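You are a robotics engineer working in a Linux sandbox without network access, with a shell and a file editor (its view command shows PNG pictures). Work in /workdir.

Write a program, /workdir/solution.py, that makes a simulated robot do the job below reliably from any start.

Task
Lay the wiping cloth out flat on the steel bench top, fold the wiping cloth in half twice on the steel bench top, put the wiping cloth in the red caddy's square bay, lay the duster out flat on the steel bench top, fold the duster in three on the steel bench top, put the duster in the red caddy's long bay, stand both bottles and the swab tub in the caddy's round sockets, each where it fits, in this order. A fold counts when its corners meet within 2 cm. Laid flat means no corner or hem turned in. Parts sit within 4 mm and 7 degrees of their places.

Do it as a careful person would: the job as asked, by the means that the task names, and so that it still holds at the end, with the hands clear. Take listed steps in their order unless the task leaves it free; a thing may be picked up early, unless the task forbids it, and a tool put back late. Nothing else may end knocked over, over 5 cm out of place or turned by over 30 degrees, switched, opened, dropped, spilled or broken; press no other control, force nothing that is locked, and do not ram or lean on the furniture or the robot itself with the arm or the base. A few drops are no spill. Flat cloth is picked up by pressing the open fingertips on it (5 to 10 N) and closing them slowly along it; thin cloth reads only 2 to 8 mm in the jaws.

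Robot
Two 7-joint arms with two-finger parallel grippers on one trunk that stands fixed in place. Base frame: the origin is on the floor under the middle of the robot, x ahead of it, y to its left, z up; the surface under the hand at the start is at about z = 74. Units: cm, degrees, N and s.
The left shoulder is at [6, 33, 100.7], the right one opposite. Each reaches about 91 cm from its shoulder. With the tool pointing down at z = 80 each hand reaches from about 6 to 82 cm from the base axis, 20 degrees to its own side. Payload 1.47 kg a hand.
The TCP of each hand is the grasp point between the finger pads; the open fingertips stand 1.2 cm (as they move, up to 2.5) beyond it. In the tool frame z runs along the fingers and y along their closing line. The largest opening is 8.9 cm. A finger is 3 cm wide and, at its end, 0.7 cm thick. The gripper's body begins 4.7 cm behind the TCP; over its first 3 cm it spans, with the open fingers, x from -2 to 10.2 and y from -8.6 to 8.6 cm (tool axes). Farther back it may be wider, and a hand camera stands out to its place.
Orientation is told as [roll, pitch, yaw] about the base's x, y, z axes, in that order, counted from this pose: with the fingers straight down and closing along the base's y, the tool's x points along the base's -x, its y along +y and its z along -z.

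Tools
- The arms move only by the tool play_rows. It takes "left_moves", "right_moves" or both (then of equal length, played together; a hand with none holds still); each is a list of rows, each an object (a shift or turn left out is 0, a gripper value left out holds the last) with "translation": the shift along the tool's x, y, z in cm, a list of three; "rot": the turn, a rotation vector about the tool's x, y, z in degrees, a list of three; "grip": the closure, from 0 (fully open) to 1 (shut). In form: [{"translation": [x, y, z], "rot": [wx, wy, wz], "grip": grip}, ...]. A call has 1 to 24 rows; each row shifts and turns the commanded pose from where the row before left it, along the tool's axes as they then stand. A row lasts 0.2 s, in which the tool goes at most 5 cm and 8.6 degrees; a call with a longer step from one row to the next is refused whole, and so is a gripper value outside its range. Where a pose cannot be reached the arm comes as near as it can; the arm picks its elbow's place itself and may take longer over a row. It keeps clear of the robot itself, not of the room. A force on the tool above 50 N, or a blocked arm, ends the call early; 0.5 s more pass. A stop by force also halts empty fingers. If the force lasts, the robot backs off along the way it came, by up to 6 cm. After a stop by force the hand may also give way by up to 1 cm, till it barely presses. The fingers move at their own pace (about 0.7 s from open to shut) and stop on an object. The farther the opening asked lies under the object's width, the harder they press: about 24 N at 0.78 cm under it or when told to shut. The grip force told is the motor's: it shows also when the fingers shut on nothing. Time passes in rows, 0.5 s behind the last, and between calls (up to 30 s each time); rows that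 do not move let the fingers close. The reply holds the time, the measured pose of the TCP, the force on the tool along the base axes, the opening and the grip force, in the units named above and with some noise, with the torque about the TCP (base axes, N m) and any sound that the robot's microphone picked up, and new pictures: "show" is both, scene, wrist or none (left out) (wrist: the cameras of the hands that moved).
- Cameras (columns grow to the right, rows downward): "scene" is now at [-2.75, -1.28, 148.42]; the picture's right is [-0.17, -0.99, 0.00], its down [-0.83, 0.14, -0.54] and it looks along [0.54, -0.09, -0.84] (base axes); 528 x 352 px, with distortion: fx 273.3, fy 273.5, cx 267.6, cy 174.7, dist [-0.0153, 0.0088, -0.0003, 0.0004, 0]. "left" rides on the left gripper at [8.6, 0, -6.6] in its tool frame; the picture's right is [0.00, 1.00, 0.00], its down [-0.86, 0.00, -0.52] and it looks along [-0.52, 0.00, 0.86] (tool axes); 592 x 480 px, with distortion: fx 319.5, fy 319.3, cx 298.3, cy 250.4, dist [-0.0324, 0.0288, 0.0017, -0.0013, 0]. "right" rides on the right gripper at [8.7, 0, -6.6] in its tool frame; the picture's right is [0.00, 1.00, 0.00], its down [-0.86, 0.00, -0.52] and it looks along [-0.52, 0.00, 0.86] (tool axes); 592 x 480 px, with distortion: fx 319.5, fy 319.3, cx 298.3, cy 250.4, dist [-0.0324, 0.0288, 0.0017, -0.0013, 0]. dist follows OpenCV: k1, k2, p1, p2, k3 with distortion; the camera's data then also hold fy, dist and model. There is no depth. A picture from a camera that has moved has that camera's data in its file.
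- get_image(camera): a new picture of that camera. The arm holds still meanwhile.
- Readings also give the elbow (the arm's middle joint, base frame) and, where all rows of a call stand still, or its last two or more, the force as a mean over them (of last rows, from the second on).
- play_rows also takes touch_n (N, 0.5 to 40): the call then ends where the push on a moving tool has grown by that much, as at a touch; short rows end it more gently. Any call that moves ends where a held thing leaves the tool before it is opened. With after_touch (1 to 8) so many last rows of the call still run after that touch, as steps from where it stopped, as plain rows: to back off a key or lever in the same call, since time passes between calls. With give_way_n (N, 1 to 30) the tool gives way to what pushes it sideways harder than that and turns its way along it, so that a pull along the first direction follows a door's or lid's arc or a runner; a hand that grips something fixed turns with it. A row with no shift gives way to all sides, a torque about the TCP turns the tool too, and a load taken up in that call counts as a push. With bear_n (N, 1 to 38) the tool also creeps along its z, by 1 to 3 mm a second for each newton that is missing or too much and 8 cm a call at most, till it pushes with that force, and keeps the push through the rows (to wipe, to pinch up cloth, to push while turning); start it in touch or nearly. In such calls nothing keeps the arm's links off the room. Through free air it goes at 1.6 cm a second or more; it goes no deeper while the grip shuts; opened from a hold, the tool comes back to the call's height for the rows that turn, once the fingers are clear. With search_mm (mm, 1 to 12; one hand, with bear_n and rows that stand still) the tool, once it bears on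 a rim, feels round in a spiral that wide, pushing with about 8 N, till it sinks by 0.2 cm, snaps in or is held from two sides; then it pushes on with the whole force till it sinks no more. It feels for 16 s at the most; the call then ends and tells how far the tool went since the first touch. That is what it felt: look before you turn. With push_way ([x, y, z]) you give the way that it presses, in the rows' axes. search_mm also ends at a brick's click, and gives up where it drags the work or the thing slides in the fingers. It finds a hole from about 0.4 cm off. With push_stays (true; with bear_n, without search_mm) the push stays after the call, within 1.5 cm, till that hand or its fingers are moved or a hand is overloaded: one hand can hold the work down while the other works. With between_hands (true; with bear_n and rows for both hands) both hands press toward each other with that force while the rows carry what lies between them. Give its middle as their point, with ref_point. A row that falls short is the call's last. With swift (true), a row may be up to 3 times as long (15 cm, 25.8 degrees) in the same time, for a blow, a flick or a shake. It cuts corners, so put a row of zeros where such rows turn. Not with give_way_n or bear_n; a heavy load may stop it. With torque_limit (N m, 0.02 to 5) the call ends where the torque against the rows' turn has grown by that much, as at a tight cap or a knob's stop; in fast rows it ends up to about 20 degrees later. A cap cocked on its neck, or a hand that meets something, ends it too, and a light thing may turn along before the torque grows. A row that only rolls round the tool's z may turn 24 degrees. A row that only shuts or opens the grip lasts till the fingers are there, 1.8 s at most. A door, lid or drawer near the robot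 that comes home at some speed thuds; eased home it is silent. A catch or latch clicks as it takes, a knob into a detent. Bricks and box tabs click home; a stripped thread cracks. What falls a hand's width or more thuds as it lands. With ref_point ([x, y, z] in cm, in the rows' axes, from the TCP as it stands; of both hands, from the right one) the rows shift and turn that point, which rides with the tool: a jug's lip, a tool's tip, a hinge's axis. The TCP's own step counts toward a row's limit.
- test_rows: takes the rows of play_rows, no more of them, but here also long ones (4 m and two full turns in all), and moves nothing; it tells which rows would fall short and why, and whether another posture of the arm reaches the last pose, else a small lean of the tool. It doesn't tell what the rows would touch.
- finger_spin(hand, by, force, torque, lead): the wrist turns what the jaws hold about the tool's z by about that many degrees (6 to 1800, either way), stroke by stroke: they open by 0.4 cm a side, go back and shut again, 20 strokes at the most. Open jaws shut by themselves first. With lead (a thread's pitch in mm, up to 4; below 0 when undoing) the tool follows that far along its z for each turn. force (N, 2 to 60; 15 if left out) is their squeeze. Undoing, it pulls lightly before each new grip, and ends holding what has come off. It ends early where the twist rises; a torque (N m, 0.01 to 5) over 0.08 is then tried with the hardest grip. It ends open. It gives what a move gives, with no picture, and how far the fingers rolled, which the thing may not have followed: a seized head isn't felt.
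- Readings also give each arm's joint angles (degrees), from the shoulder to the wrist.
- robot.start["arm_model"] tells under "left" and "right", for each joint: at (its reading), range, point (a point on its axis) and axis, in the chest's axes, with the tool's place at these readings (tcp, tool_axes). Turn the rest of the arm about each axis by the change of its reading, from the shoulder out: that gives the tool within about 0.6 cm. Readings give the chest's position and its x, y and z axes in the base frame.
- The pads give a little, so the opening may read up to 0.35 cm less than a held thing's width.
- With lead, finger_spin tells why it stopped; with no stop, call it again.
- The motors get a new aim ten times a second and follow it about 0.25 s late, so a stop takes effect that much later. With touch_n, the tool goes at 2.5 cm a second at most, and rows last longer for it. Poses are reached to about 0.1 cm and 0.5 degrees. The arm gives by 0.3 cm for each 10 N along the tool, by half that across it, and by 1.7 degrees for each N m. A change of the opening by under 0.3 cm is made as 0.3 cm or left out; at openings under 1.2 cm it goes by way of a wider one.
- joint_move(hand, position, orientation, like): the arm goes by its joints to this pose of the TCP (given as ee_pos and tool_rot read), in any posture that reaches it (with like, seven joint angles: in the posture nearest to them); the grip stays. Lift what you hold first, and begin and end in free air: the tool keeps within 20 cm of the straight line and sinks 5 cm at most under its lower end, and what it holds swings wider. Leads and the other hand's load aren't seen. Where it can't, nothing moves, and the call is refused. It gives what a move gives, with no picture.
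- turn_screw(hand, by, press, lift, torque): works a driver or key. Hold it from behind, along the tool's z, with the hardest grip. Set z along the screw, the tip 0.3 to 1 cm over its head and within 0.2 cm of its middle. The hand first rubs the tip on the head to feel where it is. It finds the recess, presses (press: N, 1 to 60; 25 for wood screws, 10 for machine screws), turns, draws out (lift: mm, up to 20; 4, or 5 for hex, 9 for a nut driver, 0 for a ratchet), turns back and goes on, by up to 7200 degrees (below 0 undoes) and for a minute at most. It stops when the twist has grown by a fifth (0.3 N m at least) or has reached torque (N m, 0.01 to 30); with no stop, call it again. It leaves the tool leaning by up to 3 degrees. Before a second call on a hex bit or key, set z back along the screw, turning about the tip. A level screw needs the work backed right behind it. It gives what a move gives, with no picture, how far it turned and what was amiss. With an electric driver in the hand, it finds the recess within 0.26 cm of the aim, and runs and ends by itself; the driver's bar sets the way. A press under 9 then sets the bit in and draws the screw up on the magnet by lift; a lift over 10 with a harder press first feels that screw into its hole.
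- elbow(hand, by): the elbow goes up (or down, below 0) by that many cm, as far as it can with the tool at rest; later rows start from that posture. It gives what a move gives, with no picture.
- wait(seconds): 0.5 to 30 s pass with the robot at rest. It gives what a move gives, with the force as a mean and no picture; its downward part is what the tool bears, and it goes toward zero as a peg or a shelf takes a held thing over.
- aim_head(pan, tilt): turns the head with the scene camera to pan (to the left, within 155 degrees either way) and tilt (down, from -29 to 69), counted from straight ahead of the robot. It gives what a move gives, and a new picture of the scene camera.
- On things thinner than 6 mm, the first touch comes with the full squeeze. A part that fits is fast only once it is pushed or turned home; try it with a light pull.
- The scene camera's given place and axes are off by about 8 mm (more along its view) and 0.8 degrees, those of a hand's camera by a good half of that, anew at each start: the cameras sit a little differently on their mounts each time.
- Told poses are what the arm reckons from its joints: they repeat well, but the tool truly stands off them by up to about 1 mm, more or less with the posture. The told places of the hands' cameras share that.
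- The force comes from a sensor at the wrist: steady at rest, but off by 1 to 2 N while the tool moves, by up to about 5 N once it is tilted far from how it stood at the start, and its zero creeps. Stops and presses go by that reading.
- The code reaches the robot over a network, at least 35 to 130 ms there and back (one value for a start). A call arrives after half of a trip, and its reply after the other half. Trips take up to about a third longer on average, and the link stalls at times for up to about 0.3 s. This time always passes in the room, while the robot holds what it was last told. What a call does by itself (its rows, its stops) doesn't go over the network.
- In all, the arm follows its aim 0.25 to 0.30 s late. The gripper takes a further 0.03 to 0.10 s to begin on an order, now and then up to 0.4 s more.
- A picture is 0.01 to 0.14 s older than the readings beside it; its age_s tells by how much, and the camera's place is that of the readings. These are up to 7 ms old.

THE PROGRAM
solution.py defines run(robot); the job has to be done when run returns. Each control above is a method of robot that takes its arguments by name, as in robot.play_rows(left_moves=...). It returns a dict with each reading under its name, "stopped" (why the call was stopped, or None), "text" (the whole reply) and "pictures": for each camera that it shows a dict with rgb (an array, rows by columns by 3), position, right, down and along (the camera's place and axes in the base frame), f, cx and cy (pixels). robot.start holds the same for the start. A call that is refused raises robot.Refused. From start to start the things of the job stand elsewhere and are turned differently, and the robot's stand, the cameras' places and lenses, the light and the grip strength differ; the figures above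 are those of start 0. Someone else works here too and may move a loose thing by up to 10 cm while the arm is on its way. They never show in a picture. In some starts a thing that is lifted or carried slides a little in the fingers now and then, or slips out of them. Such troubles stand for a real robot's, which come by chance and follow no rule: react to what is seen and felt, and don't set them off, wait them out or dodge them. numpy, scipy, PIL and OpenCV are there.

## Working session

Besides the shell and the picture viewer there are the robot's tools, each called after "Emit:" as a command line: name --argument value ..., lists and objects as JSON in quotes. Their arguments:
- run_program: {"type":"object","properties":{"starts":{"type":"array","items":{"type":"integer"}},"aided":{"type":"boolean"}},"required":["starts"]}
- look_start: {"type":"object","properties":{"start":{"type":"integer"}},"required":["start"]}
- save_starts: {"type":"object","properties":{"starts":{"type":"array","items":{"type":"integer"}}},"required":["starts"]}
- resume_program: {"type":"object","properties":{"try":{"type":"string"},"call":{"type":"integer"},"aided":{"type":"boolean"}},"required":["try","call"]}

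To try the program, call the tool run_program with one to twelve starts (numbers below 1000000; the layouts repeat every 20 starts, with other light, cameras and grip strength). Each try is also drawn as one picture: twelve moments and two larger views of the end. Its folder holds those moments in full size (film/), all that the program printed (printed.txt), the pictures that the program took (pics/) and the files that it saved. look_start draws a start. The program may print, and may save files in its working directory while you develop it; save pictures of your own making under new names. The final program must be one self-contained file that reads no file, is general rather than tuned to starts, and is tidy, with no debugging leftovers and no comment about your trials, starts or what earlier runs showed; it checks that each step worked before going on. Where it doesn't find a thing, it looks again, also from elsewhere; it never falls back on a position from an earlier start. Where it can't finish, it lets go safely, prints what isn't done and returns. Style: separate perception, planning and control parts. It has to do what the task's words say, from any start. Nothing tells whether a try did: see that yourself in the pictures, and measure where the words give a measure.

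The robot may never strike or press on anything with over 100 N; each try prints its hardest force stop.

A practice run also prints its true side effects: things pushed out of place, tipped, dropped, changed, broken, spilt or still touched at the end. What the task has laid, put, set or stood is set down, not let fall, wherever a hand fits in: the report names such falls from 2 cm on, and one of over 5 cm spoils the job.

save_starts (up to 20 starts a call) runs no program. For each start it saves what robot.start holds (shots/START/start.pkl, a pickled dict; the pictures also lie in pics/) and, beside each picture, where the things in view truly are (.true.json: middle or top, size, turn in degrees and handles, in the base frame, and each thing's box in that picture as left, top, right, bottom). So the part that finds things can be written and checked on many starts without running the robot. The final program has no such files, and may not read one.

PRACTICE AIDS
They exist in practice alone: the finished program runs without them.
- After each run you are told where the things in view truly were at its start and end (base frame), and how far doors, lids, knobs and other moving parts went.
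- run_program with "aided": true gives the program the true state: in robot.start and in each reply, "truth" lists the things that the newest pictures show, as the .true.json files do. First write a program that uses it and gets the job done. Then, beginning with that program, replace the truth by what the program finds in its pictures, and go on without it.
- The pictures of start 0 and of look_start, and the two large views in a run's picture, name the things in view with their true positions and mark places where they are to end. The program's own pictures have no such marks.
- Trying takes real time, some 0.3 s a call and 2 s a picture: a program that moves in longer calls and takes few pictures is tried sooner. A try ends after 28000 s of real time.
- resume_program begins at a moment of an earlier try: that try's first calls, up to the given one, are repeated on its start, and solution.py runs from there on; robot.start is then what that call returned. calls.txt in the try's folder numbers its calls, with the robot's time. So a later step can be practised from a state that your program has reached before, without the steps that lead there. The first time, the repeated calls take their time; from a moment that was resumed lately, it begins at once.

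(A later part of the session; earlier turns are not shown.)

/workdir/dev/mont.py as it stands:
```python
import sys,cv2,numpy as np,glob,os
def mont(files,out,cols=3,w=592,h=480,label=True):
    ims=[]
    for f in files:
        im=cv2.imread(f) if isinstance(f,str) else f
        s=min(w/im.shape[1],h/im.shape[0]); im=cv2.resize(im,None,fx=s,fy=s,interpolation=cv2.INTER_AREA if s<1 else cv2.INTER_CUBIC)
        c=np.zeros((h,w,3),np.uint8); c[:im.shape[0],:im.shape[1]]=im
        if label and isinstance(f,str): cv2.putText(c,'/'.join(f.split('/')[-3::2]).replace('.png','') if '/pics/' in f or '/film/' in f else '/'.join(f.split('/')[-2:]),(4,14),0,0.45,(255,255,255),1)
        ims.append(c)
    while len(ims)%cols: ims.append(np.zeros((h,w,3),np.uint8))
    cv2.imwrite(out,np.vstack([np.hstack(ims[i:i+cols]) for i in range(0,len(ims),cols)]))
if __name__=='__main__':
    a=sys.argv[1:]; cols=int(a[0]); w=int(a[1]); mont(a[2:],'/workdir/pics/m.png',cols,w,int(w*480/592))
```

Emit:
run_program --starts '[0,1,2,9,10,11,15,18]' --aided true

```text
start 0: the program ran to its end; ended at 32 s after 24 calls; force stops 0; side effects: none; picture: runs/012_start0/film.png
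truly, at the start (base frame, cm): wiping cloth middle [32.4, 20.4, 75.8], its own corners [[28.6, 28.5, 74.2], [30.3, 18.9, 74.1], [39.1, 6.9, 74.1], [39.1, 27.9, 74.1]], 34% lying open; steel bench top top [56.0, -10.0, 74.0], turned -90.0 degrees; red caddy's square bay top [34.4, -38.0, 74.4], turned -90.0 degrees; duster middle [56.7, 19.1, 75.8], its own corners [[55.7, 29.6, 74.5], [56.5, 20.4, 74.1], [58.2, 7.1, 74.1], [54.9, 22.5, 77.9]], 24% lying open; red caddy's long bay top [40.5, -54.1, 74.4], turned -90.0 degrees; degreaser bottle middle [67.1, -54.5, 79.8], turned -174.0 degrees; swab tub middle [69.4, -25.1, 77.8], turned 173.0 degrees; primer bottle middle [79.9, -36.3, 79.0], turned -106.0 degrees; caddy middle [40.5, -44.5, 75.5], turned -90.0 degrees
truly, at the end (base frame, cm): wiping cloth middle [32.4, 20.4, 75.8], its own corners [[28.6, 28.5, 74.2], [30.3, 18.9, 74.1], [39.1, 6.9, 74.1], [39.1, 27.9, 74.1]], 34% lying open; steel bench top top [56.0, -10.0, 74.0], turned -90.0 degrees; red caddy's square bay top [34.4, -38.0, 74.4], turned -90.0 degrees; duster middle [56.7, 19.1, 75.8], its own corners [[55.7, 29.6, 74.5], [56.5, 20.4, 74.1], [58.2, 7.1, 74.1], [54.9, 22.5, 77.9]], 24% lying open; red caddy's long bay top [40.5, -54.1, 74.4], turned -90.0 degrees; degreaser bottle middle [67.1, -54.5, 79.8], turned -174.0 degrees; swab tub middle [69.4, -25.1, 77.8], turned 173.0 degrees; primer bottle middle [79.9, -36.3, 79.0], turned -106.0 degrees; caddy middle [40.5, -44.5, 75.5], turned -90.0 degrees

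start 1: the program ran to its end; ended at 29 s after 24 calls; force stops 0; side effects: none; picture: runs/012_start1/film.png
truly, at the start (base frame, cm): wiping cloth middle [31.9, 41.5, 75.7], its own corners [[30.4, 50.2, 74.1], [28.0, 41.1, 74.1], [34.7, 30.1, 74.1], [44.9, 46.2, 74.1]], 35% lying open; steel bench top top [56.0, 10.0, 74.0], turned -90.0 degrees; red caddy's square bay top [34.4, -18.0, 74.4], turned -90.0 degrees; duster middle [57.6, 39.7, 76.0], its own corners [[57.4, 48.3, 74.3], [57.0, 40.3, 74.1], [58.4, 28.7, 74.1], [58.3, 43.8, 77.0]], 21% lying open; red caddy's long bay top [40.5, -34.1, 74.4], turned -90.0 degrees; degreaser bottle middle [64.6, -10.3, 79.8], turned -61.0 degrees; swab tub middle [71.3, -32.7, 77.8], turned 142.0 degrees; primer bottle middle [74.4, -11.6, 79.0], turned 49.0 degrees
truly, at the end (base frame, cm): wiping cloth middle [31.9, 41.5, 75.7], its own corners [[30.4, 50.2, 74.1], [28.0, 41.1, 74.1], [34.7, 30.1, 74.1], [44.9, 46.2, 74.1]], 35% lying open; steel bench top top [56.0, 10.0, 74.0], turned -90.0 degrees; red caddy's square bay top [34.4, -18.0, 74.4], turned -90.0 degrees; duster middle [57.6, 39.7, 76.0], its own corners [[57.4, 48.3, 74.3], [57.0, 40.3, 74.1], [58.4, 28.7, 74.1], [58.3, 43.8, 77.0]], 21% lying open; red caddy's long bay top [40.5, -34.1, 74.4], turned -90.0 degrees; degreaser bottle middle [64.6, -10.3, 79.8], turned -61.0 degrees; swab tub middle [71.3, -32.7, 77.8], turned 142.0 degrees; primer bottle middle [74.4, -11.6, 79.0], turned 49.0 degrees; caddy middle [40.5, -24.5, 75.5], turned -90.0 degrees

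start 2: the program ran to its end; ended at 35 s after 25 calls; force stops 0; side effects: none; picture: runs/012_start2/film.png
truly, at the start (base frame, cm): wiping cloth middle [30.7, 49.4, 75.6], its own corners [[30.5, 57.6, 74.1], [30.5, 49.3, 74.1], [34.3, 38.5, 74.1], [41.5, 54.3, 74.1]], 36% lying open; steel bench top top [56.0, 20.0, 74.0], turned -90.0 degrees; red caddy's square bay top [34.4, -8.0, 74.4], turned -90.0 degrees; duster middle [55.8, 49.6, 75.7], its own corners [[57.7, 58.6, 74.4], [56.5, 50.8, 74.1], [52.8, 38.2, 74.1], [56.4, 52.6, 79.0]], 23% lying open; red caddy's long bay top [40.5, -24.1, 74.4], turned -90.0 degrees; degreaser bottle middle [68.8, -0.8, 79.8], turned -53.0 degrees; swab tub middle [67.6, -21.6, 77.8], turned 80.0 degrees; primer bottle middle [53.3, -38.3, 79.0], turned -143.0 degrees
truly, at the end (base frame, cm): wiping cloth middle [30.7, 49.4, 75.6], its own corners [[30.5, 57.6, 74.1], [30.5, 49.3, 74.1], [34.3, 38.5, 74.1], [41.5, 54.3, 74.1]], 36% lying open; steel bench top top [56.0, 20.0, 74.0], turned -90.0 degrees; red caddy's square bay top [34.4, -8.0, 74.4], turned -90.0 degrees; duster middle [55.8, 49.6, 75.7], its own corners [[57.7, 58.6, 74.4], [56.5, 50.8, 74.1], [52.8, 38.2, 74.1], [56.4, 52.6, 79.0]], 23% lying open; red caddy's long bay top [40.5, -24.1, 74.4], turned -90.0 degrees; degreaser bottle middle [68.8, -0.8, 79.8], turned -53.0 degrees; swab tub middle [67.6, -21.6, 77.8], turned 80.0 degrees; primer bottle middle [53.3, -38.3, 79.0], turned -143.0 degrees; caddy middle [40.5, -14.5, 75.5], turned -90.0 degrees

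start 9: the program ran to its end; ended at 28 s after 24 calls; force stops 0; side effects: none; picture: runs/012_start9/film.png
truly, at the start (base frame, cm): wiping cloth middle [31.4, 39.3, 75.6], its own corners [[28.6, 47.0, 74.1], [26.2, 37.9, 74.1], [35.9, 27.2, 74.1], [42.2, 45.9, 74.1]], 36% lying open; steel bench top top [56.0, 10.0, 74.0], turned -90.0 degrees; red caddy's square bay top [34.4, -18.0, 74.4], turned -90.0 degrees; duster middle [57.5, 37.6, 75.7], its own corners [[63.0, 46.3, 74.4], [57.5, 37.3, 74.1], [54.8, 28.0, 74.1], [56.7, 38.4, 78.2]], 26% lying open; red caddy's long bay top [40.5, -34.1, 74.4], turned -90.0 degrees; degreaser bottle middle [56.0, 2.0, 79.8], turned -165.0 degrees; swab tub middle [69.8, -24.3, 77.8], turned -44.0 degrees; primer bottle middle [60.9, -35.8, 79.0], turned -36.0 degrees
truly, at the end (base frame, cm): wiping cloth middle [31.4, 39.3, 75.6], its own corners [[28.6, 47.0, 74.1], [26.2, 37.9, 74.1], [35.9, 27.2, 74.1], [42.2, 45.9, 74.1]], 36% lying open; steel bench top top [56.0, 10.0, 74.0], turned -90.0 degrees; red caddy's square bay top [34.4, -18.0, 74.4], turned -90.0 degrees; duster middle [57.5, 37.6, 75.7], its own corners [[63.0, 46.3, 74.4], [57.5, 37.3, 74.1], [54.8, 28.0, 74.1], [56.7, 38.4, 78.2]], 26% lying open; red caddy's long bay top [40.5, -34.1, 74.4], turned -90.0 degrees; degreaser bottle middle [56.0, 2.0, 79.8], turned -165.0 degrees; swab tub middle [69.8, -24.3, 77.8], turned -44.0 degrees; primer bottle middle [60.9, -35.8, 79.0], turned -36.0 degrees; caddy middle [40.5, -24.5, 75.5], turned -90.0 degrees

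start 10: the program ran to its end; ended at 29 s after 24 calls; force stops 0; side effects: none; picture: runs/012_start10/film.png
truly, at the start (base frame, cm): wiping cloth middle [38.2, 34.0, 75.7], its own corners [[35.6, 41.6, 74.1], [36.0, 32.5, 74.1], [43.3, 24.0, 74.1], [48.6, 41.2, 74.1]], 31% lying open; steel bench top top [61.0, 5.0, 74.0], turned -90.0 degrees; red caddy's square bay top [39.4, -23.0, 74.4], turned -90.0 degrees; duster middle [64.8, 31.3, 75.8], its own corners [[62.9, 40.7, 74.5], [63.4, 32.0, 74.1], [67.8, 22.0, 74.1], [65.6, 35.3, 77.6]], 20% lying open; red caddy's long bay top [45.5, -39.1, 74.4], turned -90.0 degrees; degreaser bottle middle [56.2, 0.4, 79.8], turned 112.0 degrees; swab tub middle [71.8, -33.4, 77.8], turned 39.0 degrees; primer bottle middle [80.7, -31.4, 79.0], turned 163.0 degrees; caddy middle [45.5, -29.5, 75.5], turned -90.0 degrees
truly, at the end (base frame, cm): wiping cloth middle [38.2, 34.0, 75.7], its own corners [[35.6, 41.6, 74.1], [36.0, 32.5, 74.1], [43.3, 24.0, 74.1], [48.6, 41.2, 74.1]], 31% lying open; steel bench top top [61.0, 5.0, 74.0], turned -90.0 degrees; red caddy's square bay top [39.4, -23.0, 74.4], turned -90.0 degrees; duster middle [64.8, 31.3, 75.8], its own corners [[62.9, 40.7, 74.5], [63.4, 32.0, 74.1], [67.8, 22.0, 74.1], [65.6, 35.3, 77.6]], 20% lying open; red caddy's long bay top [45.5, -39.1, 74.4], turned -90.0 degrees; degreaser bottle middle [56.2, 0.4, 79.8], turned 112.0 degrees; swab tub middle [71.8, -33.4, 77.8], turned 39.0 degrees; primer bottle middle [80.7, -31.4, 79.0], turned 163.0 degrees; caddy middle [45.5, -29.5, 75.5], turned -90.0 degrees

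start 11: the program ran to its end; ended at 34 s after 24 calls; force stops 0; side effects: none; picture: runs/012_start11/film.png
truly, at the start (base frame, cm): wiping cloth middle [48.5, 33.8, 75.7], its own corners [[45.4, 42.0, 74.1], [44.1, 32.8, 74.1], [54.2, 22.0, 74.1], [56.5, 39.8, 74.1]], 35% lying open; steel bench top top [71.0, 5.0, 74.0], turned -90.0 degrees; red caddy's square bay top [49.4, -23.0, 74.4], turned -90.0 degrees; duster middle [71.7, 37.2, 75.9], its own corners [[73.0, 46.9, 74.4], [71.3, 38.0, 74.1], [70.6, 25.0, 74.5], [71.2, 42.0, 77.3]], 23% lying open; red caddy's long bay top [55.5, -39.1, 74.4], turned -90.0 degrees; degreaser bottle middle [68.2, -0.8, 79.8], turned -162.0 degrees; swab tub middle [76.8, -26.6, 77.8], turned -95.0 degrees; primer bottle middle [84.9, -23.4, 79.0], turned 175.0 degrees
truly, at the end (base frame, cm): wiping cloth middle [48.5, 33.8, 75.7], its own corners [[45.4, 42.0, 74.1], [44.1, 32.8, 74.1], [54.2, 22.0, 74.1], [56.5, 39.8, 74.1]], 35% lying open; steel bench top top [71.0, 5.0, 74.0], turned -90.0 degrees; red caddy's square bay top [49.4, -23.0, 74.4], turned -90.0 degrees; duster middle [71.7, 37.2, 75.9], its own corners [[73.0, 46.9, 74.4], [71.3, 38.0, 74.1], [70.6, 25.0, 74.5], [71.2, 42.0, 77.3]], 23% lying open; red caddy's long bay top [55.5, -39.1, 74.4], turned -90.0 degrees; degreaser bottle middle [68.2, -0.8, 79.8], turned -162.0 degrees; swab tub middle [76.8, -26.6, 77.8], turned -95.0 degrees; primer bottle middle [84.9, -23.4, 79.0], turned 175.0 degrees

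start 15: the program ran to its end; ended at 37 s after 25 calls; force stops 0; side effects: none; picture: runs/012_start15/film.png
truly, at the start (base frame, cm): wiping cloth middle [42.0, 41.5, 75.5], its own corners [[41.5, 50.1, 74.1], [38.3, 40.8, 74.1], [39.2, 26.9, 74.1], [54.4, 43.9, 74.1]], 36% lying open; steel bench top top [66.0, 15.0, 74.0], turned -90.0 degrees; red caddy's square bay top [44.4, -12.9, 74.4], turned -90.0 degrees; duster middle [68.7, 40.3, 75.8], its own corners [[71.8, 49.1, 74.3], [68.8, 40.9, 74.1], [66.5, 29.9, 74.1], [70.5, 43.8, 77.5]], 22% lying open; red caddy's long bay top [50.5, -29.0, 74.4], turned -90.0 degrees; degreaser bottle middle [73.2, -32.6, 79.8], turned -39.0 degrees; swab tub middle [79.9, -0.6, 77.8], turned 35.0 degrees; primer bottle middle [72.6, -17.6, 79.0], turned 81.0 degrees; caddy middle [50.5, -19.5, 75.5], turned -90.0 degrees
truly, at the end (base frame, cm): wiping cloth middle [42.0, 41.5, 75.5], its own corners [[41.5, 50.1, 74.1], [38.3, 40.8, 74.1], [39.2, 26.9, 74.1], [54.4, 43.9, 74.1]], 36% lying open; steel bench top top [66.0, 15.0, 74.0], turned -90.0 degrees; red caddy's square bay top [44.4, -12.9, 74.4], turned -90.0 degrees; duster middle [68.7, 40.3, 75.8], its own corners [[71.8, 49.1, 74.3], [68.8, 40.9, 74.1], [66.5, 29.9, 74.1], [70.5, 43.8, 77.5]], 22% lying open; red caddy's long bay top [50.5, -29.0, 74.4], turned -90.0 degrees; degreaser bottle middle [73.2, -32.6, 79.8], turned -39.0 degrees; swab tub middle [79.9, -0.6, 77.8], turned 35.0 degrees; primer bottle middle [72.6, -17.6, 79.0], turned 81.0 degrees; caddy middle [50.5, -19.5, 75.5], turned -90.0 degrees

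start 18: the program ran to its end; ended at 32 s after 24 calls; force stops 0; side effects: none; picture: runs/012_start18/film.png
truly, at the start (base frame, cm): wiping cloth middle [40.1, 21.1, 75.6], its own corners [[35.1, 29.9, 74.1], [36.7, 18.4, 74.1], [46.5, 10.8, 74.1], [49.9, 31.6, 74.1]], 35% lying open; steel bench top top [66.0, -10.0, 74.0], turned -90.0 degrees; red caddy's square bay top [44.4, -37.9, 74.4], turned -90.0 degrees; duster middle [66.1, 25.2, 75.5], its own corners [[67.9, 35.1, 74.4], [66.7, 26.9, 74.1], [62.8, 15.5, 74.1], [54.4, 29.1, 74.1]], 31% lying open; red caddy's long bay top [50.5, -54.0, 74.4], turned -90.0 degrees; degreaser bottle middle [72.9, -25.1, 79.8], turned 83.0 degrees; swab tub middle [85.5, -43.1, 77.8], turned -52.0 degrees; primer bottle middle [64.6, -22.0, 79.0], turned 51.0 degrees; caddy middle [50.5, -44.5, 75.5], turned -90.0 degrees
truly, at the end (base frame, cm): wiping cloth middle [40.1, 21.1, 75.6], its own corners [[35.1, 29.9, 74.1], [36.7, 18.4, 74.1], [46.5, 10.8, 74.1], [49.9, 31.6, 74.1]], 35% lying open; steel bench top top [66.0, -10.0, 74.0], turned -90.0 degrees; red caddy's square bay top [44.4, -37.9, 74.4], turned -90.0 degrees; duster middle [66.1, 25.2, 75.5], its own corners [[67.9, 35.1, 74.4], [66.7, 26.9, 74.1], [62.8, 15.5, 74.1], [54.4, 29.1, 74.1]], 31% lying open; red caddy's long bay top [50.5, -54.0, 74.4], turned -90.0 degrees; degreaser bottle middle [72.9, -25.1, 79.8], turned 83.0 degrees; swab tub middle [85.5, -43.1, 77.8], turned -52.0 degrees; primer bottle middle [64.6, -22.0, 79.0], turned 51.0 degrees; caddy middle [50.5, -44.5, 75.5], turned -90.0 degrees
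```

```bash
cd /workdir; grep -h -e '!' -e short runs/012*/log.txt | cut -c1-250; cat runs/012_start2/log.txt; cd runs/012_start10/pics; python3 /workdir/dev/mont.py 3 592 $(ls *.png | grep -v ^000)
```

```text
cal 12.4 [-40.0, -22.2, 21.8, 111.8, 8.1, 89.2, -19.3] [-57.0, -41.2, 59.1, 102.3, 35.3, 99.8, 111.1] [0.42, -16.09, 124.48]
cloth 12.4 [-40.0, -22.2, 21.8, 111.8, 8.1, 89.2, -19.3] [-57.0, -41.2, 59.1, 102.3, 35.3, 99.8, 111.1] [0.42, -16.09, 124.48]
cal 14.1 [-39.8, -22.2, 21.7, 111.8, 8.1, 89.2, -19.6] [-32.9, -22.6, 51.8, 104.0, 17.9, 90.5, 16.9] [1.3, -24.99, 129.0]
cal 15.4 [-39.8, -22.2, 21.7, 111.8, 8.1, 89.2, -19.6] [-39.0, -6.2, 59.8, 108.1, 5.5, 75.2, 19.3] [8.39, -29.11, 130.11]
cal 18.6 [-39.8, -22.2, 21.7, 111.8, 8.1, 89.2, -19.6] [-26.2, -21.9, 45.2, 105.9, 15.1, 89.7, -93.1] [0.93, -26.41, 129.31]
far180 21.6 [-39.8, -22.1, 21.7, 111.8, 8.1, 89.2, -19.6] [-57.0, -41.8, 63.5, 118.1, 39.1, 60.1, -5.3] [0.29, -15.51, 124.12]
far30 26.4 [-39.8, -22.1, 21.7, 111.8, 8.1, 89.2, -19.6] [-85.2, -69.4, 66.5, 103.0, 67.6, 92.2, 134.2] [8.59, -6.0, 112.88]
cal 28.6 [-28.2, -24.4, 33.6, 116.7, 33.2, 84.4, -0.6] [-51.9, -71.9, 30.6, 130.6, 33.0, 114.6, 93.3] [-8.2, -10.49, 114.11]
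cal 31.9 [-45.1, -31.2, 43.9, 116.2, 41.3, 89.6, 83.2] [-52.0, -71.8, 30.8, 130.3, 32.9, 114.7, 93.5] [-8.1, -10.5, 114.21]
scene 35.1 [-30.1, -40.0, 2.3, 129.4, 1.6, 90.8, -28.4] [-52.0, -71.7, 30.8, 130.3, 32.9, 114.7, 93.5] [-8.1, -10.5, 114.21]
```

View /workdir/pics/m.png

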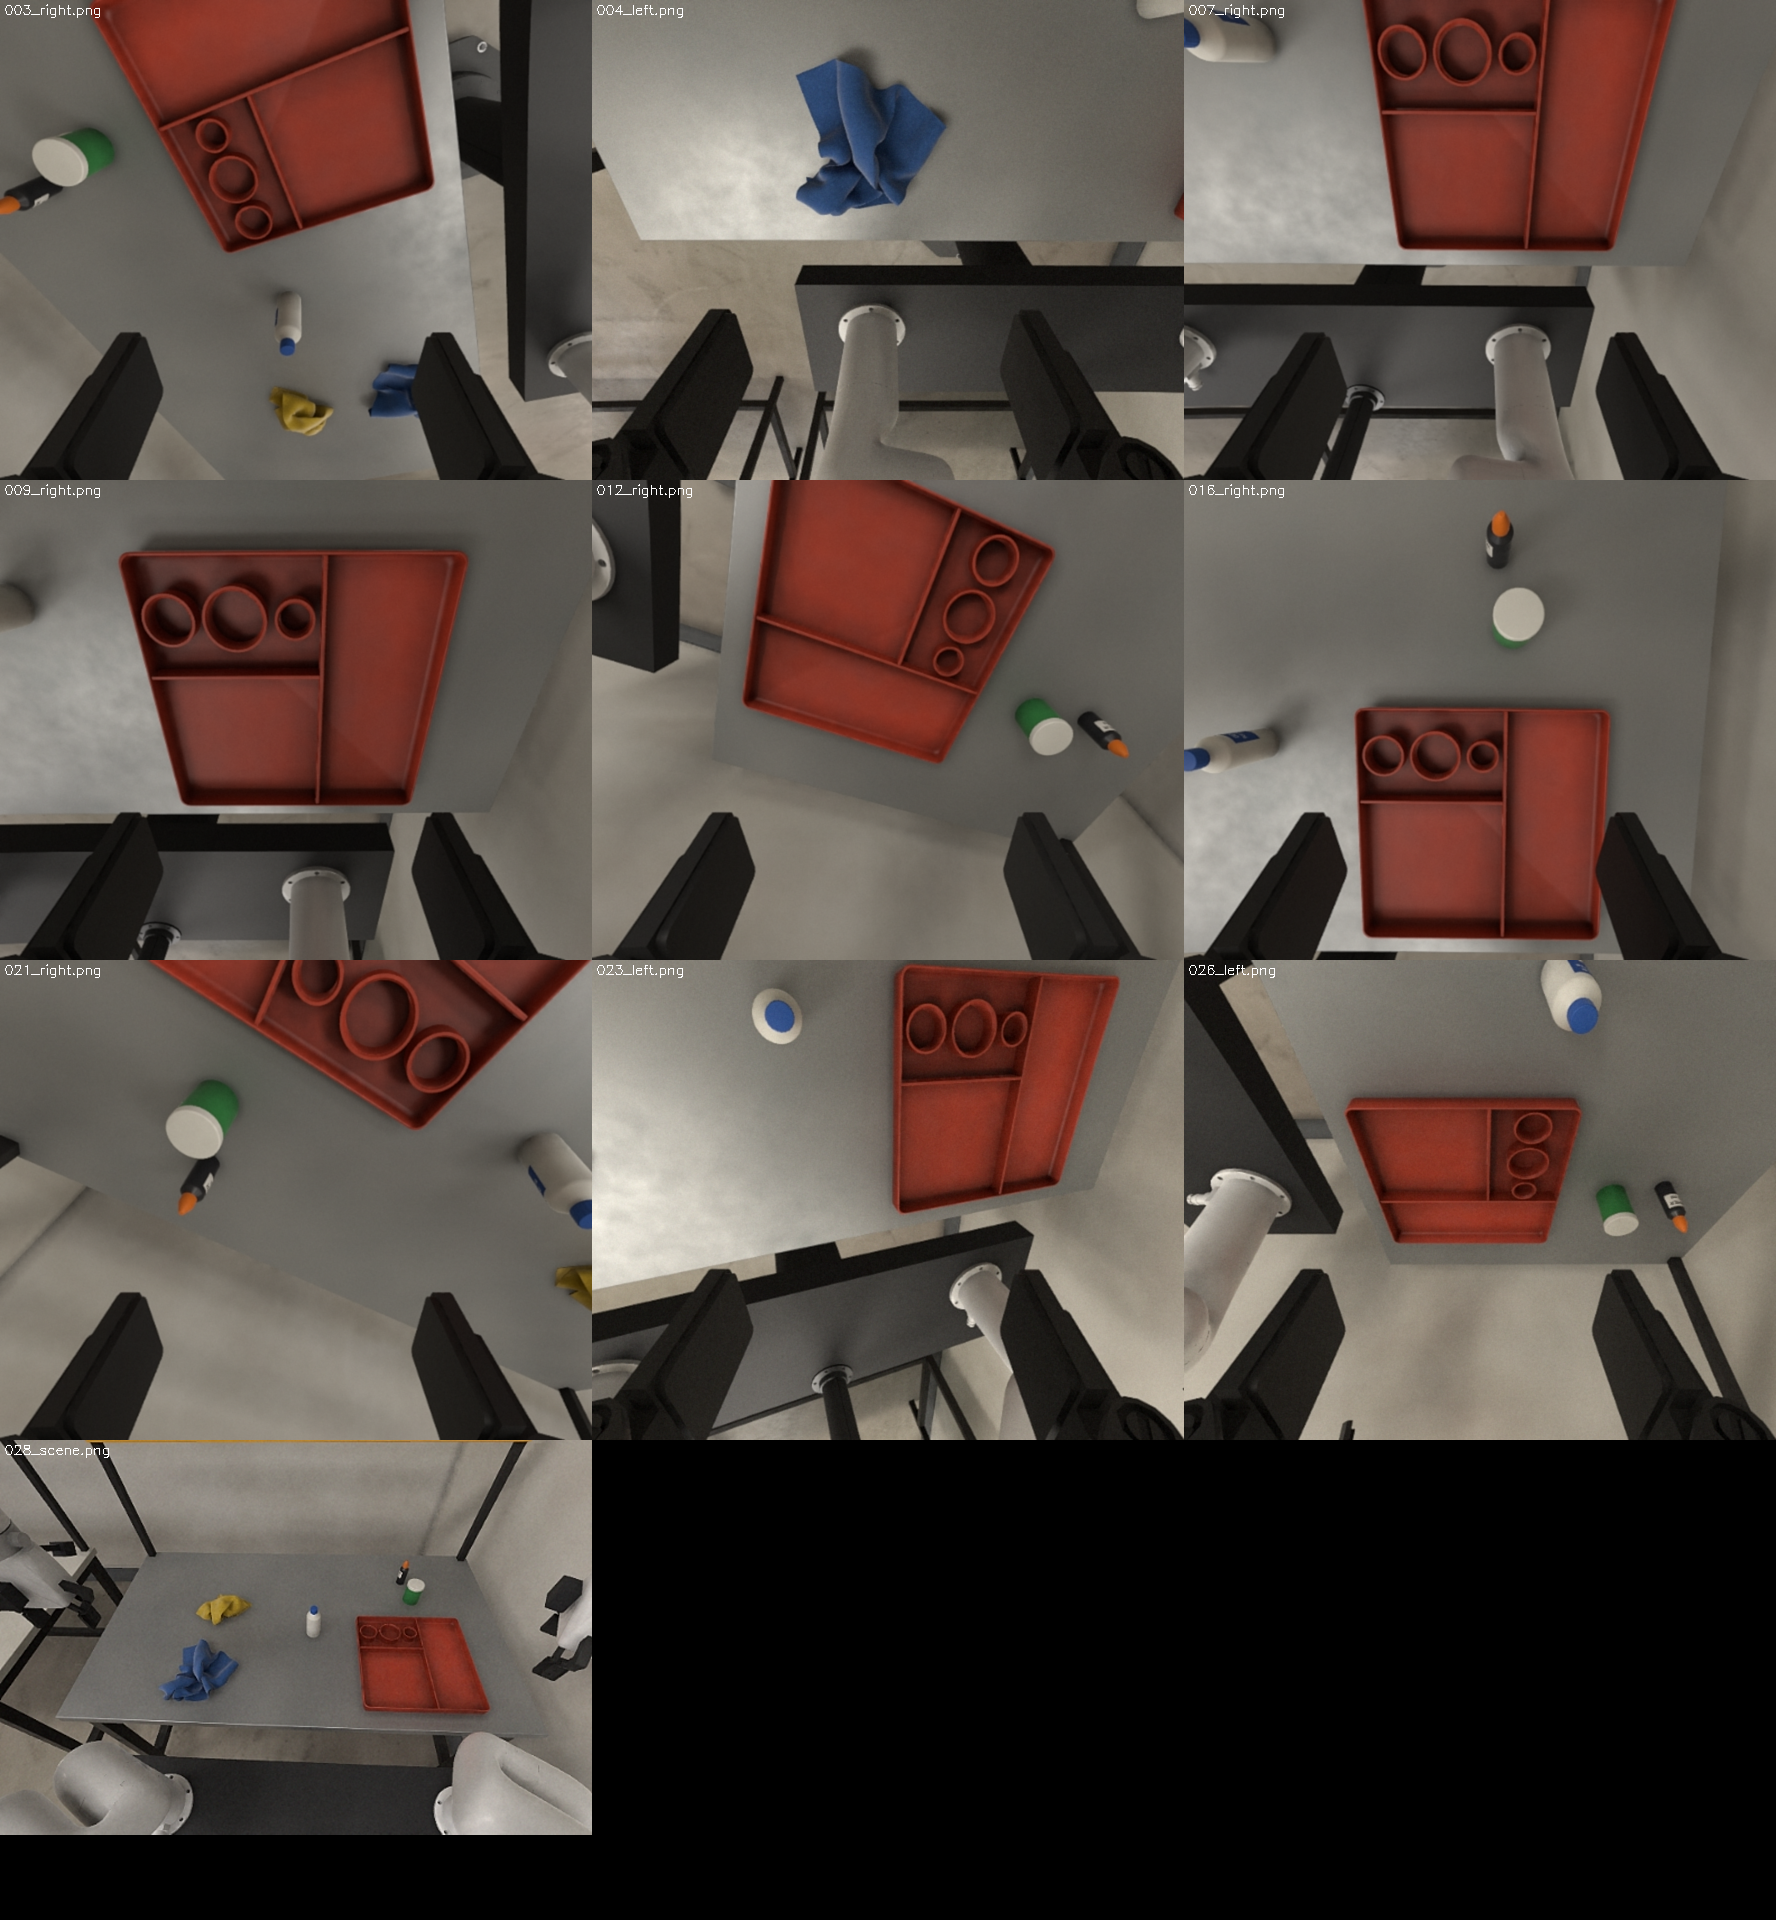

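```bash
cd /workdir && ls && ls dev && ls runs | tail -30 && cat dev/lib1.py
```

```text
dev
pics
runs
shots
solution.py
start0
e1.py
e2.py
e3.py
e4.py
e5.py
e6.py
e7.py
e8.py
kin.py
last.sh
lib0.py
lib1.py
mont.py
002_start11
003_start0
004_start0
004_start12
004_start17
004_start18
004_start4
004_start6
005_start0
006_start0
007_start0
008_start0
009_start0
010_start0
011_start0
012_start0
012_start1
012_start10
012_start11
012_start15
012_start18
012_start2
012_start9
import math, time, pickle
from dataclasses import dataclass, replace
import numpy as np, cv2
from scipy.spatial.transform import Rotation

DOWN = np.diag([-1.0, 1.0, -1.0])
HANDS = ("left", "right")
TABLE = 74.0
LOG = open("log.txt", "w"); T0 = time.time()
def log(*a): print(*a, file=LOG, flush=True)
def unit(v): v = np.array(v, float); return v / np.linalg.norm(v)
def at(xy, z): return np.array([xy[0], xy[1], z], float)
def heading(v): return math.degrees(math.atan2(v[1], v[0]))
def toward(a): return np.array([math.cos(math.radians(a)), math.sin(math.radians(a))])
def wrap(a, about=0.0, period=360.0): return (a - about + period / 2) % period - period / 2 + about
def tips(w): return float(np.interp(w, [0, 2.2, 4.0, 6.2, 8.9], [2.44, 2.53, 2.44, 2.08, 1.25]))

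@dataclass
class Pose:
    pos: np.ndarray
    yaw: float
    lean: np.ndarray = (0.0, 0.0)   # degrees; the way the fingers swing out of the vertical
    gap: float = None
    @property
    def axes(self):
        tilt = Rotation.from_rotvec([self.lean[1], -self.lean[0], 0], degrees=True)
        return (tilt * Rotation.from_euler("z", self.yaw, degrees=True)).as_matrix() @ DOWN
    def blend(self, o, s):
        return Pose(self.pos + s * (o.pos - self.pos), self.yaw + s * (o.yaw - self.yaw), np.array(self.lean) + s * (np.array(o.lean) - self.lean), o.gap)
    @property
    def tip(self): return self.pos + 2.45 * self.axes[:, 2]
    def but(self, **k): return replace(self, **k)
    def by(self, x=0, y=0, z=0): return replace(self, pos=self.pos + [x, y, z])

def tip_pose(tip, yaw, lean=(0, 0), gap=None):
    p = Pose(np.zeros(3), yaw, np.array(lean, float), gap); p.pos = np.array(tip, float) - 2.45 * p.axes[:, 2]; return p

class Bot:
    def __init__(self, robot):
        self.r = robot; self.s = dict(robot.start); self.n = 0; self.pose = {}
        for h in HANDS: self.read(h)
    def read(self, h):
        sg = 1 if h == "left" else -1; p = self.s[h + "_ee_pos"]
        about = 180 + heading([p[0] - 6, p[1] - 33 * sg]) + sg * self.s[h + "_joint angles"][6]
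        R = Rotation.from_euler("xyz", self.s[h + "_tool_rot"], degrees=True).as_matrix()
        z = -R[:, 2]; n = math.hypot(z[0], z[1])
        lean = z[:2] / max(n, 1e-9) * math.degrees(math.atan2(n, -z[2]))
        Z = Rotation.from_rotvec([lean[1], -lean[0], 0], degrees=True).as_matrix().T @ R
        self.pose[h] = Pose(np.array(self.s[h + "_ee_pos"], float), wrap(heading(Z[:, 0]), about), lean)
    def call(self, name, expect={}, **kw):
        rep = getattr(self.r, name)(**kw)
        self.s.update(rep); self.n += 1
        for h in HANDS: self.read(h)
        extra = [l for l in rep["text"].split("\n") if not l.startswith(("left_", "right_", "time", "chest", "head")) and "joints allow" not in l]
        if extra and name != "get_image": log("   !", self.n, " | ".join(extra)[:400])
        return rep
    def rows(self, h, poses):
        p, R = self.pose[h].pos, self.pose[h].axes; out = []
        for w in poses:
            Q = w.axes
            row = {"translation": (R.T @ (w.pos - p)).tolist(), "rot": Rotation.from_matrix(R.T @ Q).as_rotvec(degrees=True).tolist()}
            if w.gap is not None: row["grip"] = float(np.clip(1 - w.gap / 8.9, 0, 1))
            out.append(row); p, R = w.pos, Q
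        return out
    def go(self, step=4.2, turn=7.5, kw={}, **t):
        t = {h: (v if isinstance(v, list) else [v]) for h, v in t.items()}
        cur = {h: self.pose[h] for h in t}; paths = {h: [] for h in t}
        for k in range(len(next(iter(t.values())))):
            n = 1
            for h in t:
                a, b = cur[h], t[h][k]
                n = max(n, math.ceil(np.linalg.norm(b.pos - a.pos) / step), math.ceil(math.hypot(b.yaw - a.yaw, *(np.array(b.lean) - a.lean)) / turn))
            for h in t:
                paths[h] += [cur[h].blend(t[h][k], i / n) for i in range(1, n + 1)]; cur[h] = t[h][k]
        n = len(next(iter(paths.values())))
        for i in range(0, n, 24):
            part = {h: v[i:i + 24] for h, v in paths.items()}
            rep = self.call("play_rows", expect={h: (v[-1].yaw + self.pose[h].yaw) / 2 for h, v in part.items()}, **{h + "_moves": self.rows(h, v) for h, v in part.items()}, **kw)
            if rep.get("stopped"): return False
            for h, v in part.items():
                if np.linalg.norm(v[-1].pos - self.pose[h].pos) > 0.8 or abs(v[-1].yaw - self.pose[h].yaw) > 2:
                    log("   short", h, v[-1].pos.round(1), round(v[-1].yaw), self.pose[h].pos, round(self.pose[h].yaw)); return False
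        return True
    def spin(self, **yaws):
        n = max(1, *[math.ceil(abs(y - self.pose[h].yaw) / 23) for h, y in yaws.items()])
        self.call("play_rows", expect=yaws, **{h + "_moves": [{"rot": [0, 0, -(y - self.pose[h].yaw) / n]}] * n for h, y in yaws.items()})
    def st(self, tag, *hands):
        s = self.s
        for h in hands: log(f"[{self.n}] t={s['time']:.1f} real={time.time()-T0:.0f} {tag} {h}: pos {s[h+'_ee_pos']} yaw {self.pose[h].yaw:.0f} F {s[h+'_wrist_force']} w {s[h+'_grip_width']} gf {s[h+'_finger_force']}")
    def look(self, cam, name=None, tag=""):
        rep = self.call("get_image", camera=cam)
        for t in rep.get("truth") or []:
            if t["name"] == name: log(f"[{self.n}]    {tag} truth", t["own_corners"], "open", t["lies_open"], "top", t["top_z"])
        return rep
    def truth(self, name): return [t for t in self.s["truth"] if t["name"] == name][0]
    def corners(self, name): return np.array(self.truth(name)["own_corners"])[:, :2]

def pinch(b, spots, w=4.0, force=7, n=5, hover=84, floor=TABLE):
    """spots: hand -> (xy, yaw)"""
    b.go(**{h: [Pose(at(xy, hover), y, gap=w), Pose(at(xy, floor + tips(w) + 0.5), y, gap=w)] for h, (xy, y) in spots.items()})
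    g = 1 - w / 8.9
    rows = [{}] * 3 + [{"grip": g + (1 - g) * i / n} for i in range(1, n + 1)]
    b.call("play_rows", bear_n=force, **{h + "_moves": rows for h in spots})
    b.st("pinched", *spots)
def release(b, hands, w=3.5, up=8):
    b.go(step=2.5, **{h: [b.pose[h].but(gap=w)] * 2 + [b.pose[h].by(z=up)] for h in hands})

def nip(b, grabs, w=3.0, force=7, n=4, hover=82, layers=1):
    """grabs: hand -> (xy of the inner finger's face, outward direction, yaw). The inner finger stays."""
    z = TABLE + tips(w) + 0.4 + 0.2 * layers
    b.go(**{h: [Pose(at(p + d * w / 2, hover), y, gap=w), Pose(at(p + d * w / 2, z), y, gap=w)] for h, (p, d, y) in grabs.items()})
    g = 1 - w / 8.9; rows = {}
    for h, (p, d, y) in grabs.items():
        shift = (b.pose[h].axes.T @ at(-d * (w / 2 - 0.13 * layers) / n, 0)).tolist()
        rows[h + "_moves"] = [{}] * 3 + [{"grip": g + (1 - g) * i / n, "translation": shift} for i in range(1, n + 1)] + [{"grip": 1}] * 2
    b.call("play_rows", bear_n=force, **rows)
    b.st("nipped", *grabs)
def yaw_for(d, about): return wrap(heading(d) - 90, about, 180)
def arc(p, q, top, end, n=8, yaw=None):
    out = []
    for i in range(1, n + 1):
        s = i / n; u = 0.5 - 0.5 * math.cos(math.pi * s); u = 0.5 * (u + s)
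        out.append(tip_pose(at(p + (q - p) * u, TABLE + 0.3 + top * math.sin(math.pi * s) * (1 if s < .5 else 1) + end * s), yaw))
    return out

def pin(b, spots, w=3.0, force=7, n=4, hover=82, layers=1, slide=0.0):
    """spots: hand -> Pose with the fingertips' middle in pos[:2]"""
    low = {}
    for h, p in spots.items():
        z = TABLE + 0.4 + 0.2 * layers + 1.5 * math.sin(math.radians(np.linalg.norm(p.lean))) + tips(w) - 2.45
        low[h] = tip_pose(at(p.pos, z), p.yaw, p.lean, w)
    b.go(**{h: [p.by(z=hover - 77), p] for h, p in low.items()})
    g = 1 - w / 8.9; rows = {}
    for h in spots:
        rows[h + "_moves"] = [{}] * 3 + [{"grip": g + (1 - g) * i / n, "translation": [0, slide / n, 0]} for i in range(1, n + 1)] + [{"grip": 1}] * 2
    b.call("play_rows", bear_n=force, **rows)
    b.st("pinched", *spots)
def lay_path(p, d, hang, yaw, lean=(0, 0), end=0.5, extra=2.0):
    """tips from over the touch-down point to p"""
    s = p - d * (hang + extra)
    return [tip_pose(at(s, TABLE + hang + 1.0), yaw, lean), tip_pose(at(s + d * 4, TABLE + hang - 2), yaw, lean), tip_pose(at(p - d * 1.5, TABLE + end + 1), yaw, lean), tip_pose(at(p, TABLE + end), yaw, lean)]
```

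```bash
cd /workdir && cat dev/e6.py dev/e8.py dev/mont.py dev/last.sh && cat shots/0/pics/000_scene.true.json | head -120
```

```text
def run(robot):
    b = Bot(robot); N = "wiping cloth"
    C = b.corners(N)
    b.call("joint_move", hand="right", position=[45, -25, 100], orientation=[0, 0, 90], like=[10, 0, 0, 120, 0, 60, 100])
    b.call("joint_move", hand="left", position=[50, 25, 100], orientation=[0, 0, -90], like=[10, 0, 0, 120, 0, 60, 100])
    ex = unit(C[3] - C[0] + C[2] - C[1]); ey = unit(C[0] - C[1] + C[3] - C[2])
    M = {"left": (C[0] + C[3]) / 2 - 1.8 * ey, "right": (C[1] + C[2]) / 2 + 1.8 * ey}; Y = {"left": yaw_for(ex, 270), "right": yaw_for(ex, 90)}
    pin(b, {h: Pose(M[h], Y[h]) for h in M}, w=4.5); b.look("left", N, "pinched")
    A = {h: lay_path(M[h] - 14 * ex, -ex, 12.6, Y[h]) for h in M}
    b.go(step=2.5, **{h: [A[h][0]] * 3 for h in M}); b.look("left", N, "lifted")
    b.go(step=2, **{h: A[h][1:] for h in M}); b.look("left", N, "down")
    release(b, HANDS, 4); b.look("left", N, "released")
    b.go(left=Pose(at([50, 5], 105), 180), right=Pose(at([40, -30], 100), 180)); b.look("left", N, "fold 1")
    log("CALL", b.n)
def run(robot):
    b = Bot(robot); shots = []
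    def shot(cam, tag):
        rep = b.look(cam); shots.append(dict(tag=tag, cam=cam, pic=rep["pictures"][cam], truth=rep["truth"], pose=(b.pose[cam].pos, b.pose[cam].yaw, b.pose[cam].lean) if cam != "scene" else None))
        log(tag, b.s["time"], b.s["left_joint angles"], b.s["right_joint angles"], b.s["right_elbow"])
    bench = np.array(b.truth("steel bench top")["top"][:2]); c = bench + [-15.5, -34.5]
    b.go(right=b.pose["right"].but(pos=at(c + [0, 4], 112)), left=Pose(at([42, max(30, c[1] + 55)], 112), 20))
    b.spin(right=70, left=180); shot("right", "cal"); shot("left", "cloth")
    b.spin(right=180); shot("right", "cal")
    b.go(right=Pose(at(c + [8, 0], 104), 180)); shot("right", "cal")
    b.spin(right=290); b.go(right=Pose(at(c + [0, 2], 112), 290)); shot("right", "cal")
    b.spin(right=180); b.go(right=Pose(at(c + [12, 0], 108), 180, (25, 0))); shot("right", "far180")
    b.go(right=Pose(at(c + [6, 0], 108), 180)); b.spin(right=30)
    b.go(right=Pose(at(c + [14, 4], 104), 30, (15, 0))); shot("right", "far30")
    b.go(right=Pose(at([26, c[1] - 8], 110), 60), left=Pose(at(c + [2, 30], 110), 180, (0, -20))); shot("left", "cal")
    b.go(left=Pose(at(c + [2, 30], 110), 270, (0, -20))); shot("left", "cal")
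    b.go(left=Pose(at([30, 45], 110), 180)); shot("scene", "scene")
    pickle.dump(dict(start=robot.start, shots=shots), open("shots.pkl", "wb"))
import sys,cv2,numpy as np,glob,os
def mont(files,out,cols=3,w=592,h=480,label=True):
    ims=[]
    for f in files:
        im=cv2.imread(f) if isinstance(f,str) else f
        s=min(w/im.shape[1],h/im.shape[0]); im=cv2.resize(im,None,fx=s,fy=s,interpolation=cv2.INTER_AREA if s<1 else cv2.INTER_CUBIC)
        c=np.zeros((h,w,3),np.uint8); c[:im.shape[0],:im.shape[1]]=im
        if label and isinstance(f,str): cv2.putText(c,'/'.join(f.split('/')[-3::2]).replace('.png','') if '/pics/' in f or '/film/' in f else '/'.join(f.split('/')[-2:]),(4,14),0,0.45,(255,255,255),1)
        ims.append(c)
    while len(ims)%cols: ims.append(np.zeros((h,w,3),np.uint8))
    cv2.imwrite(out,np.vstack([np.hstack(ims[i:i+cols]) for i in range(0,len(ims),cols)]))
if __name__=='__main__':
    a=sys.argv[1:]; cols=int(a[0]); w=int(a[1]); mont(a[2:],'/workdir/pics/m.png',cols,w,int(w*480/592))
#!/bin/bash
# last.sh [cols] [width] [skip]: log and montage of the newest try
cd /workdir; d=$(ls -d runs/* | tail -1); date; echo $d; cut -c1-190 $d/log.txt
n=$(grep -c truth $d/log.txt); cd $d/pics; python3 /workdir/dev/mont.py ${1:-4} ${2:-400} $(ls *.png | tail -$n)
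{"time_s": 0.0, "things": [{"name": "wiping cloth", "centre": [32.4, 20.4, 75.8], "corners": [[43.9, 12.1, 74.2], [39.1, 27.9, 74.1], [24.5, 28.3, 74.6], [38.2, 6.0, 74.8]], "top_z": 79.9, "own_corners": [[28.6, 28.5, 74.2], [30.3, 18.9, 74.1], [39.1, 6.9, 74.1], [39.1, 27.9, 74.1]], "lies_open": 0.34, "box": [134, 183, 220, 254]}, {"name": "steel bench top", "top": [56.0, -10.0, 74.0], "size": [128.0, 70.0], "yaw": -90.0}, {"name": "red caddy's square bay", "top": [34.4, -38.0, 74.4], "size": [18.6, 18.6], "yaw": -90.0}, {"name": "duster", "centre": [56.7, 19.1, 75.8], "corners": [[62.9, 22.0, 75.7], [55.7, 29.6, 74.5], [49.5, 21.5, 74.8], [58.2, 7.1, 74.1]], "top_z": 81.1, "own_corners": [[55.7, 29.6, 74.5], [56.5, 20.4, 74.1], [58.2, 7.1, 74.1], [54.9, 22.5, 77.9]], "lies_open": 0.24, "box": [145, 138, 213, 173]}, {"name": "red caddy's long bay", "top": [40.5, -54.1, 74.4], "size": [12.6, 30.8], "yaw": -90.0}, {"name": "degreaser bottle", "centre": [67.1, -54.5, 79.8], "size": [4.2, 4.2, 11.6], "yaw": -174.0, "tilt": 0, "foot_top_z": [74.0, 85.6], "box": [366, 81, 385, 111]}, {"name": "swab tub", "centre": [69.4, -25.1, 77.8], "size": [5.6, 5.6, 7.6], "yaw": 173.0, "tilt": 0, "foot_top_z": [74.0, 81.6], "box": [288, 92, 305, 118]}, {"name": "primer bottle", "centre": [79.9, -36.3, 79.0], "size": [3.0, 3.0, 10.0], "yaw": -106.0, "tilt": 0, "foot_top_z": [74.0, 84.0], "box": [313, 70, 323, 93]}, {"name": "caddy", "centre": [40.5, -44.5, 75.5], "size": [32.4, 31.6, 3.0], "yaw": -90.0, "tilt": 0, "foot_top_z": [74.0, 77.0], "box": [314, 121, 446, 218]}]}
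```

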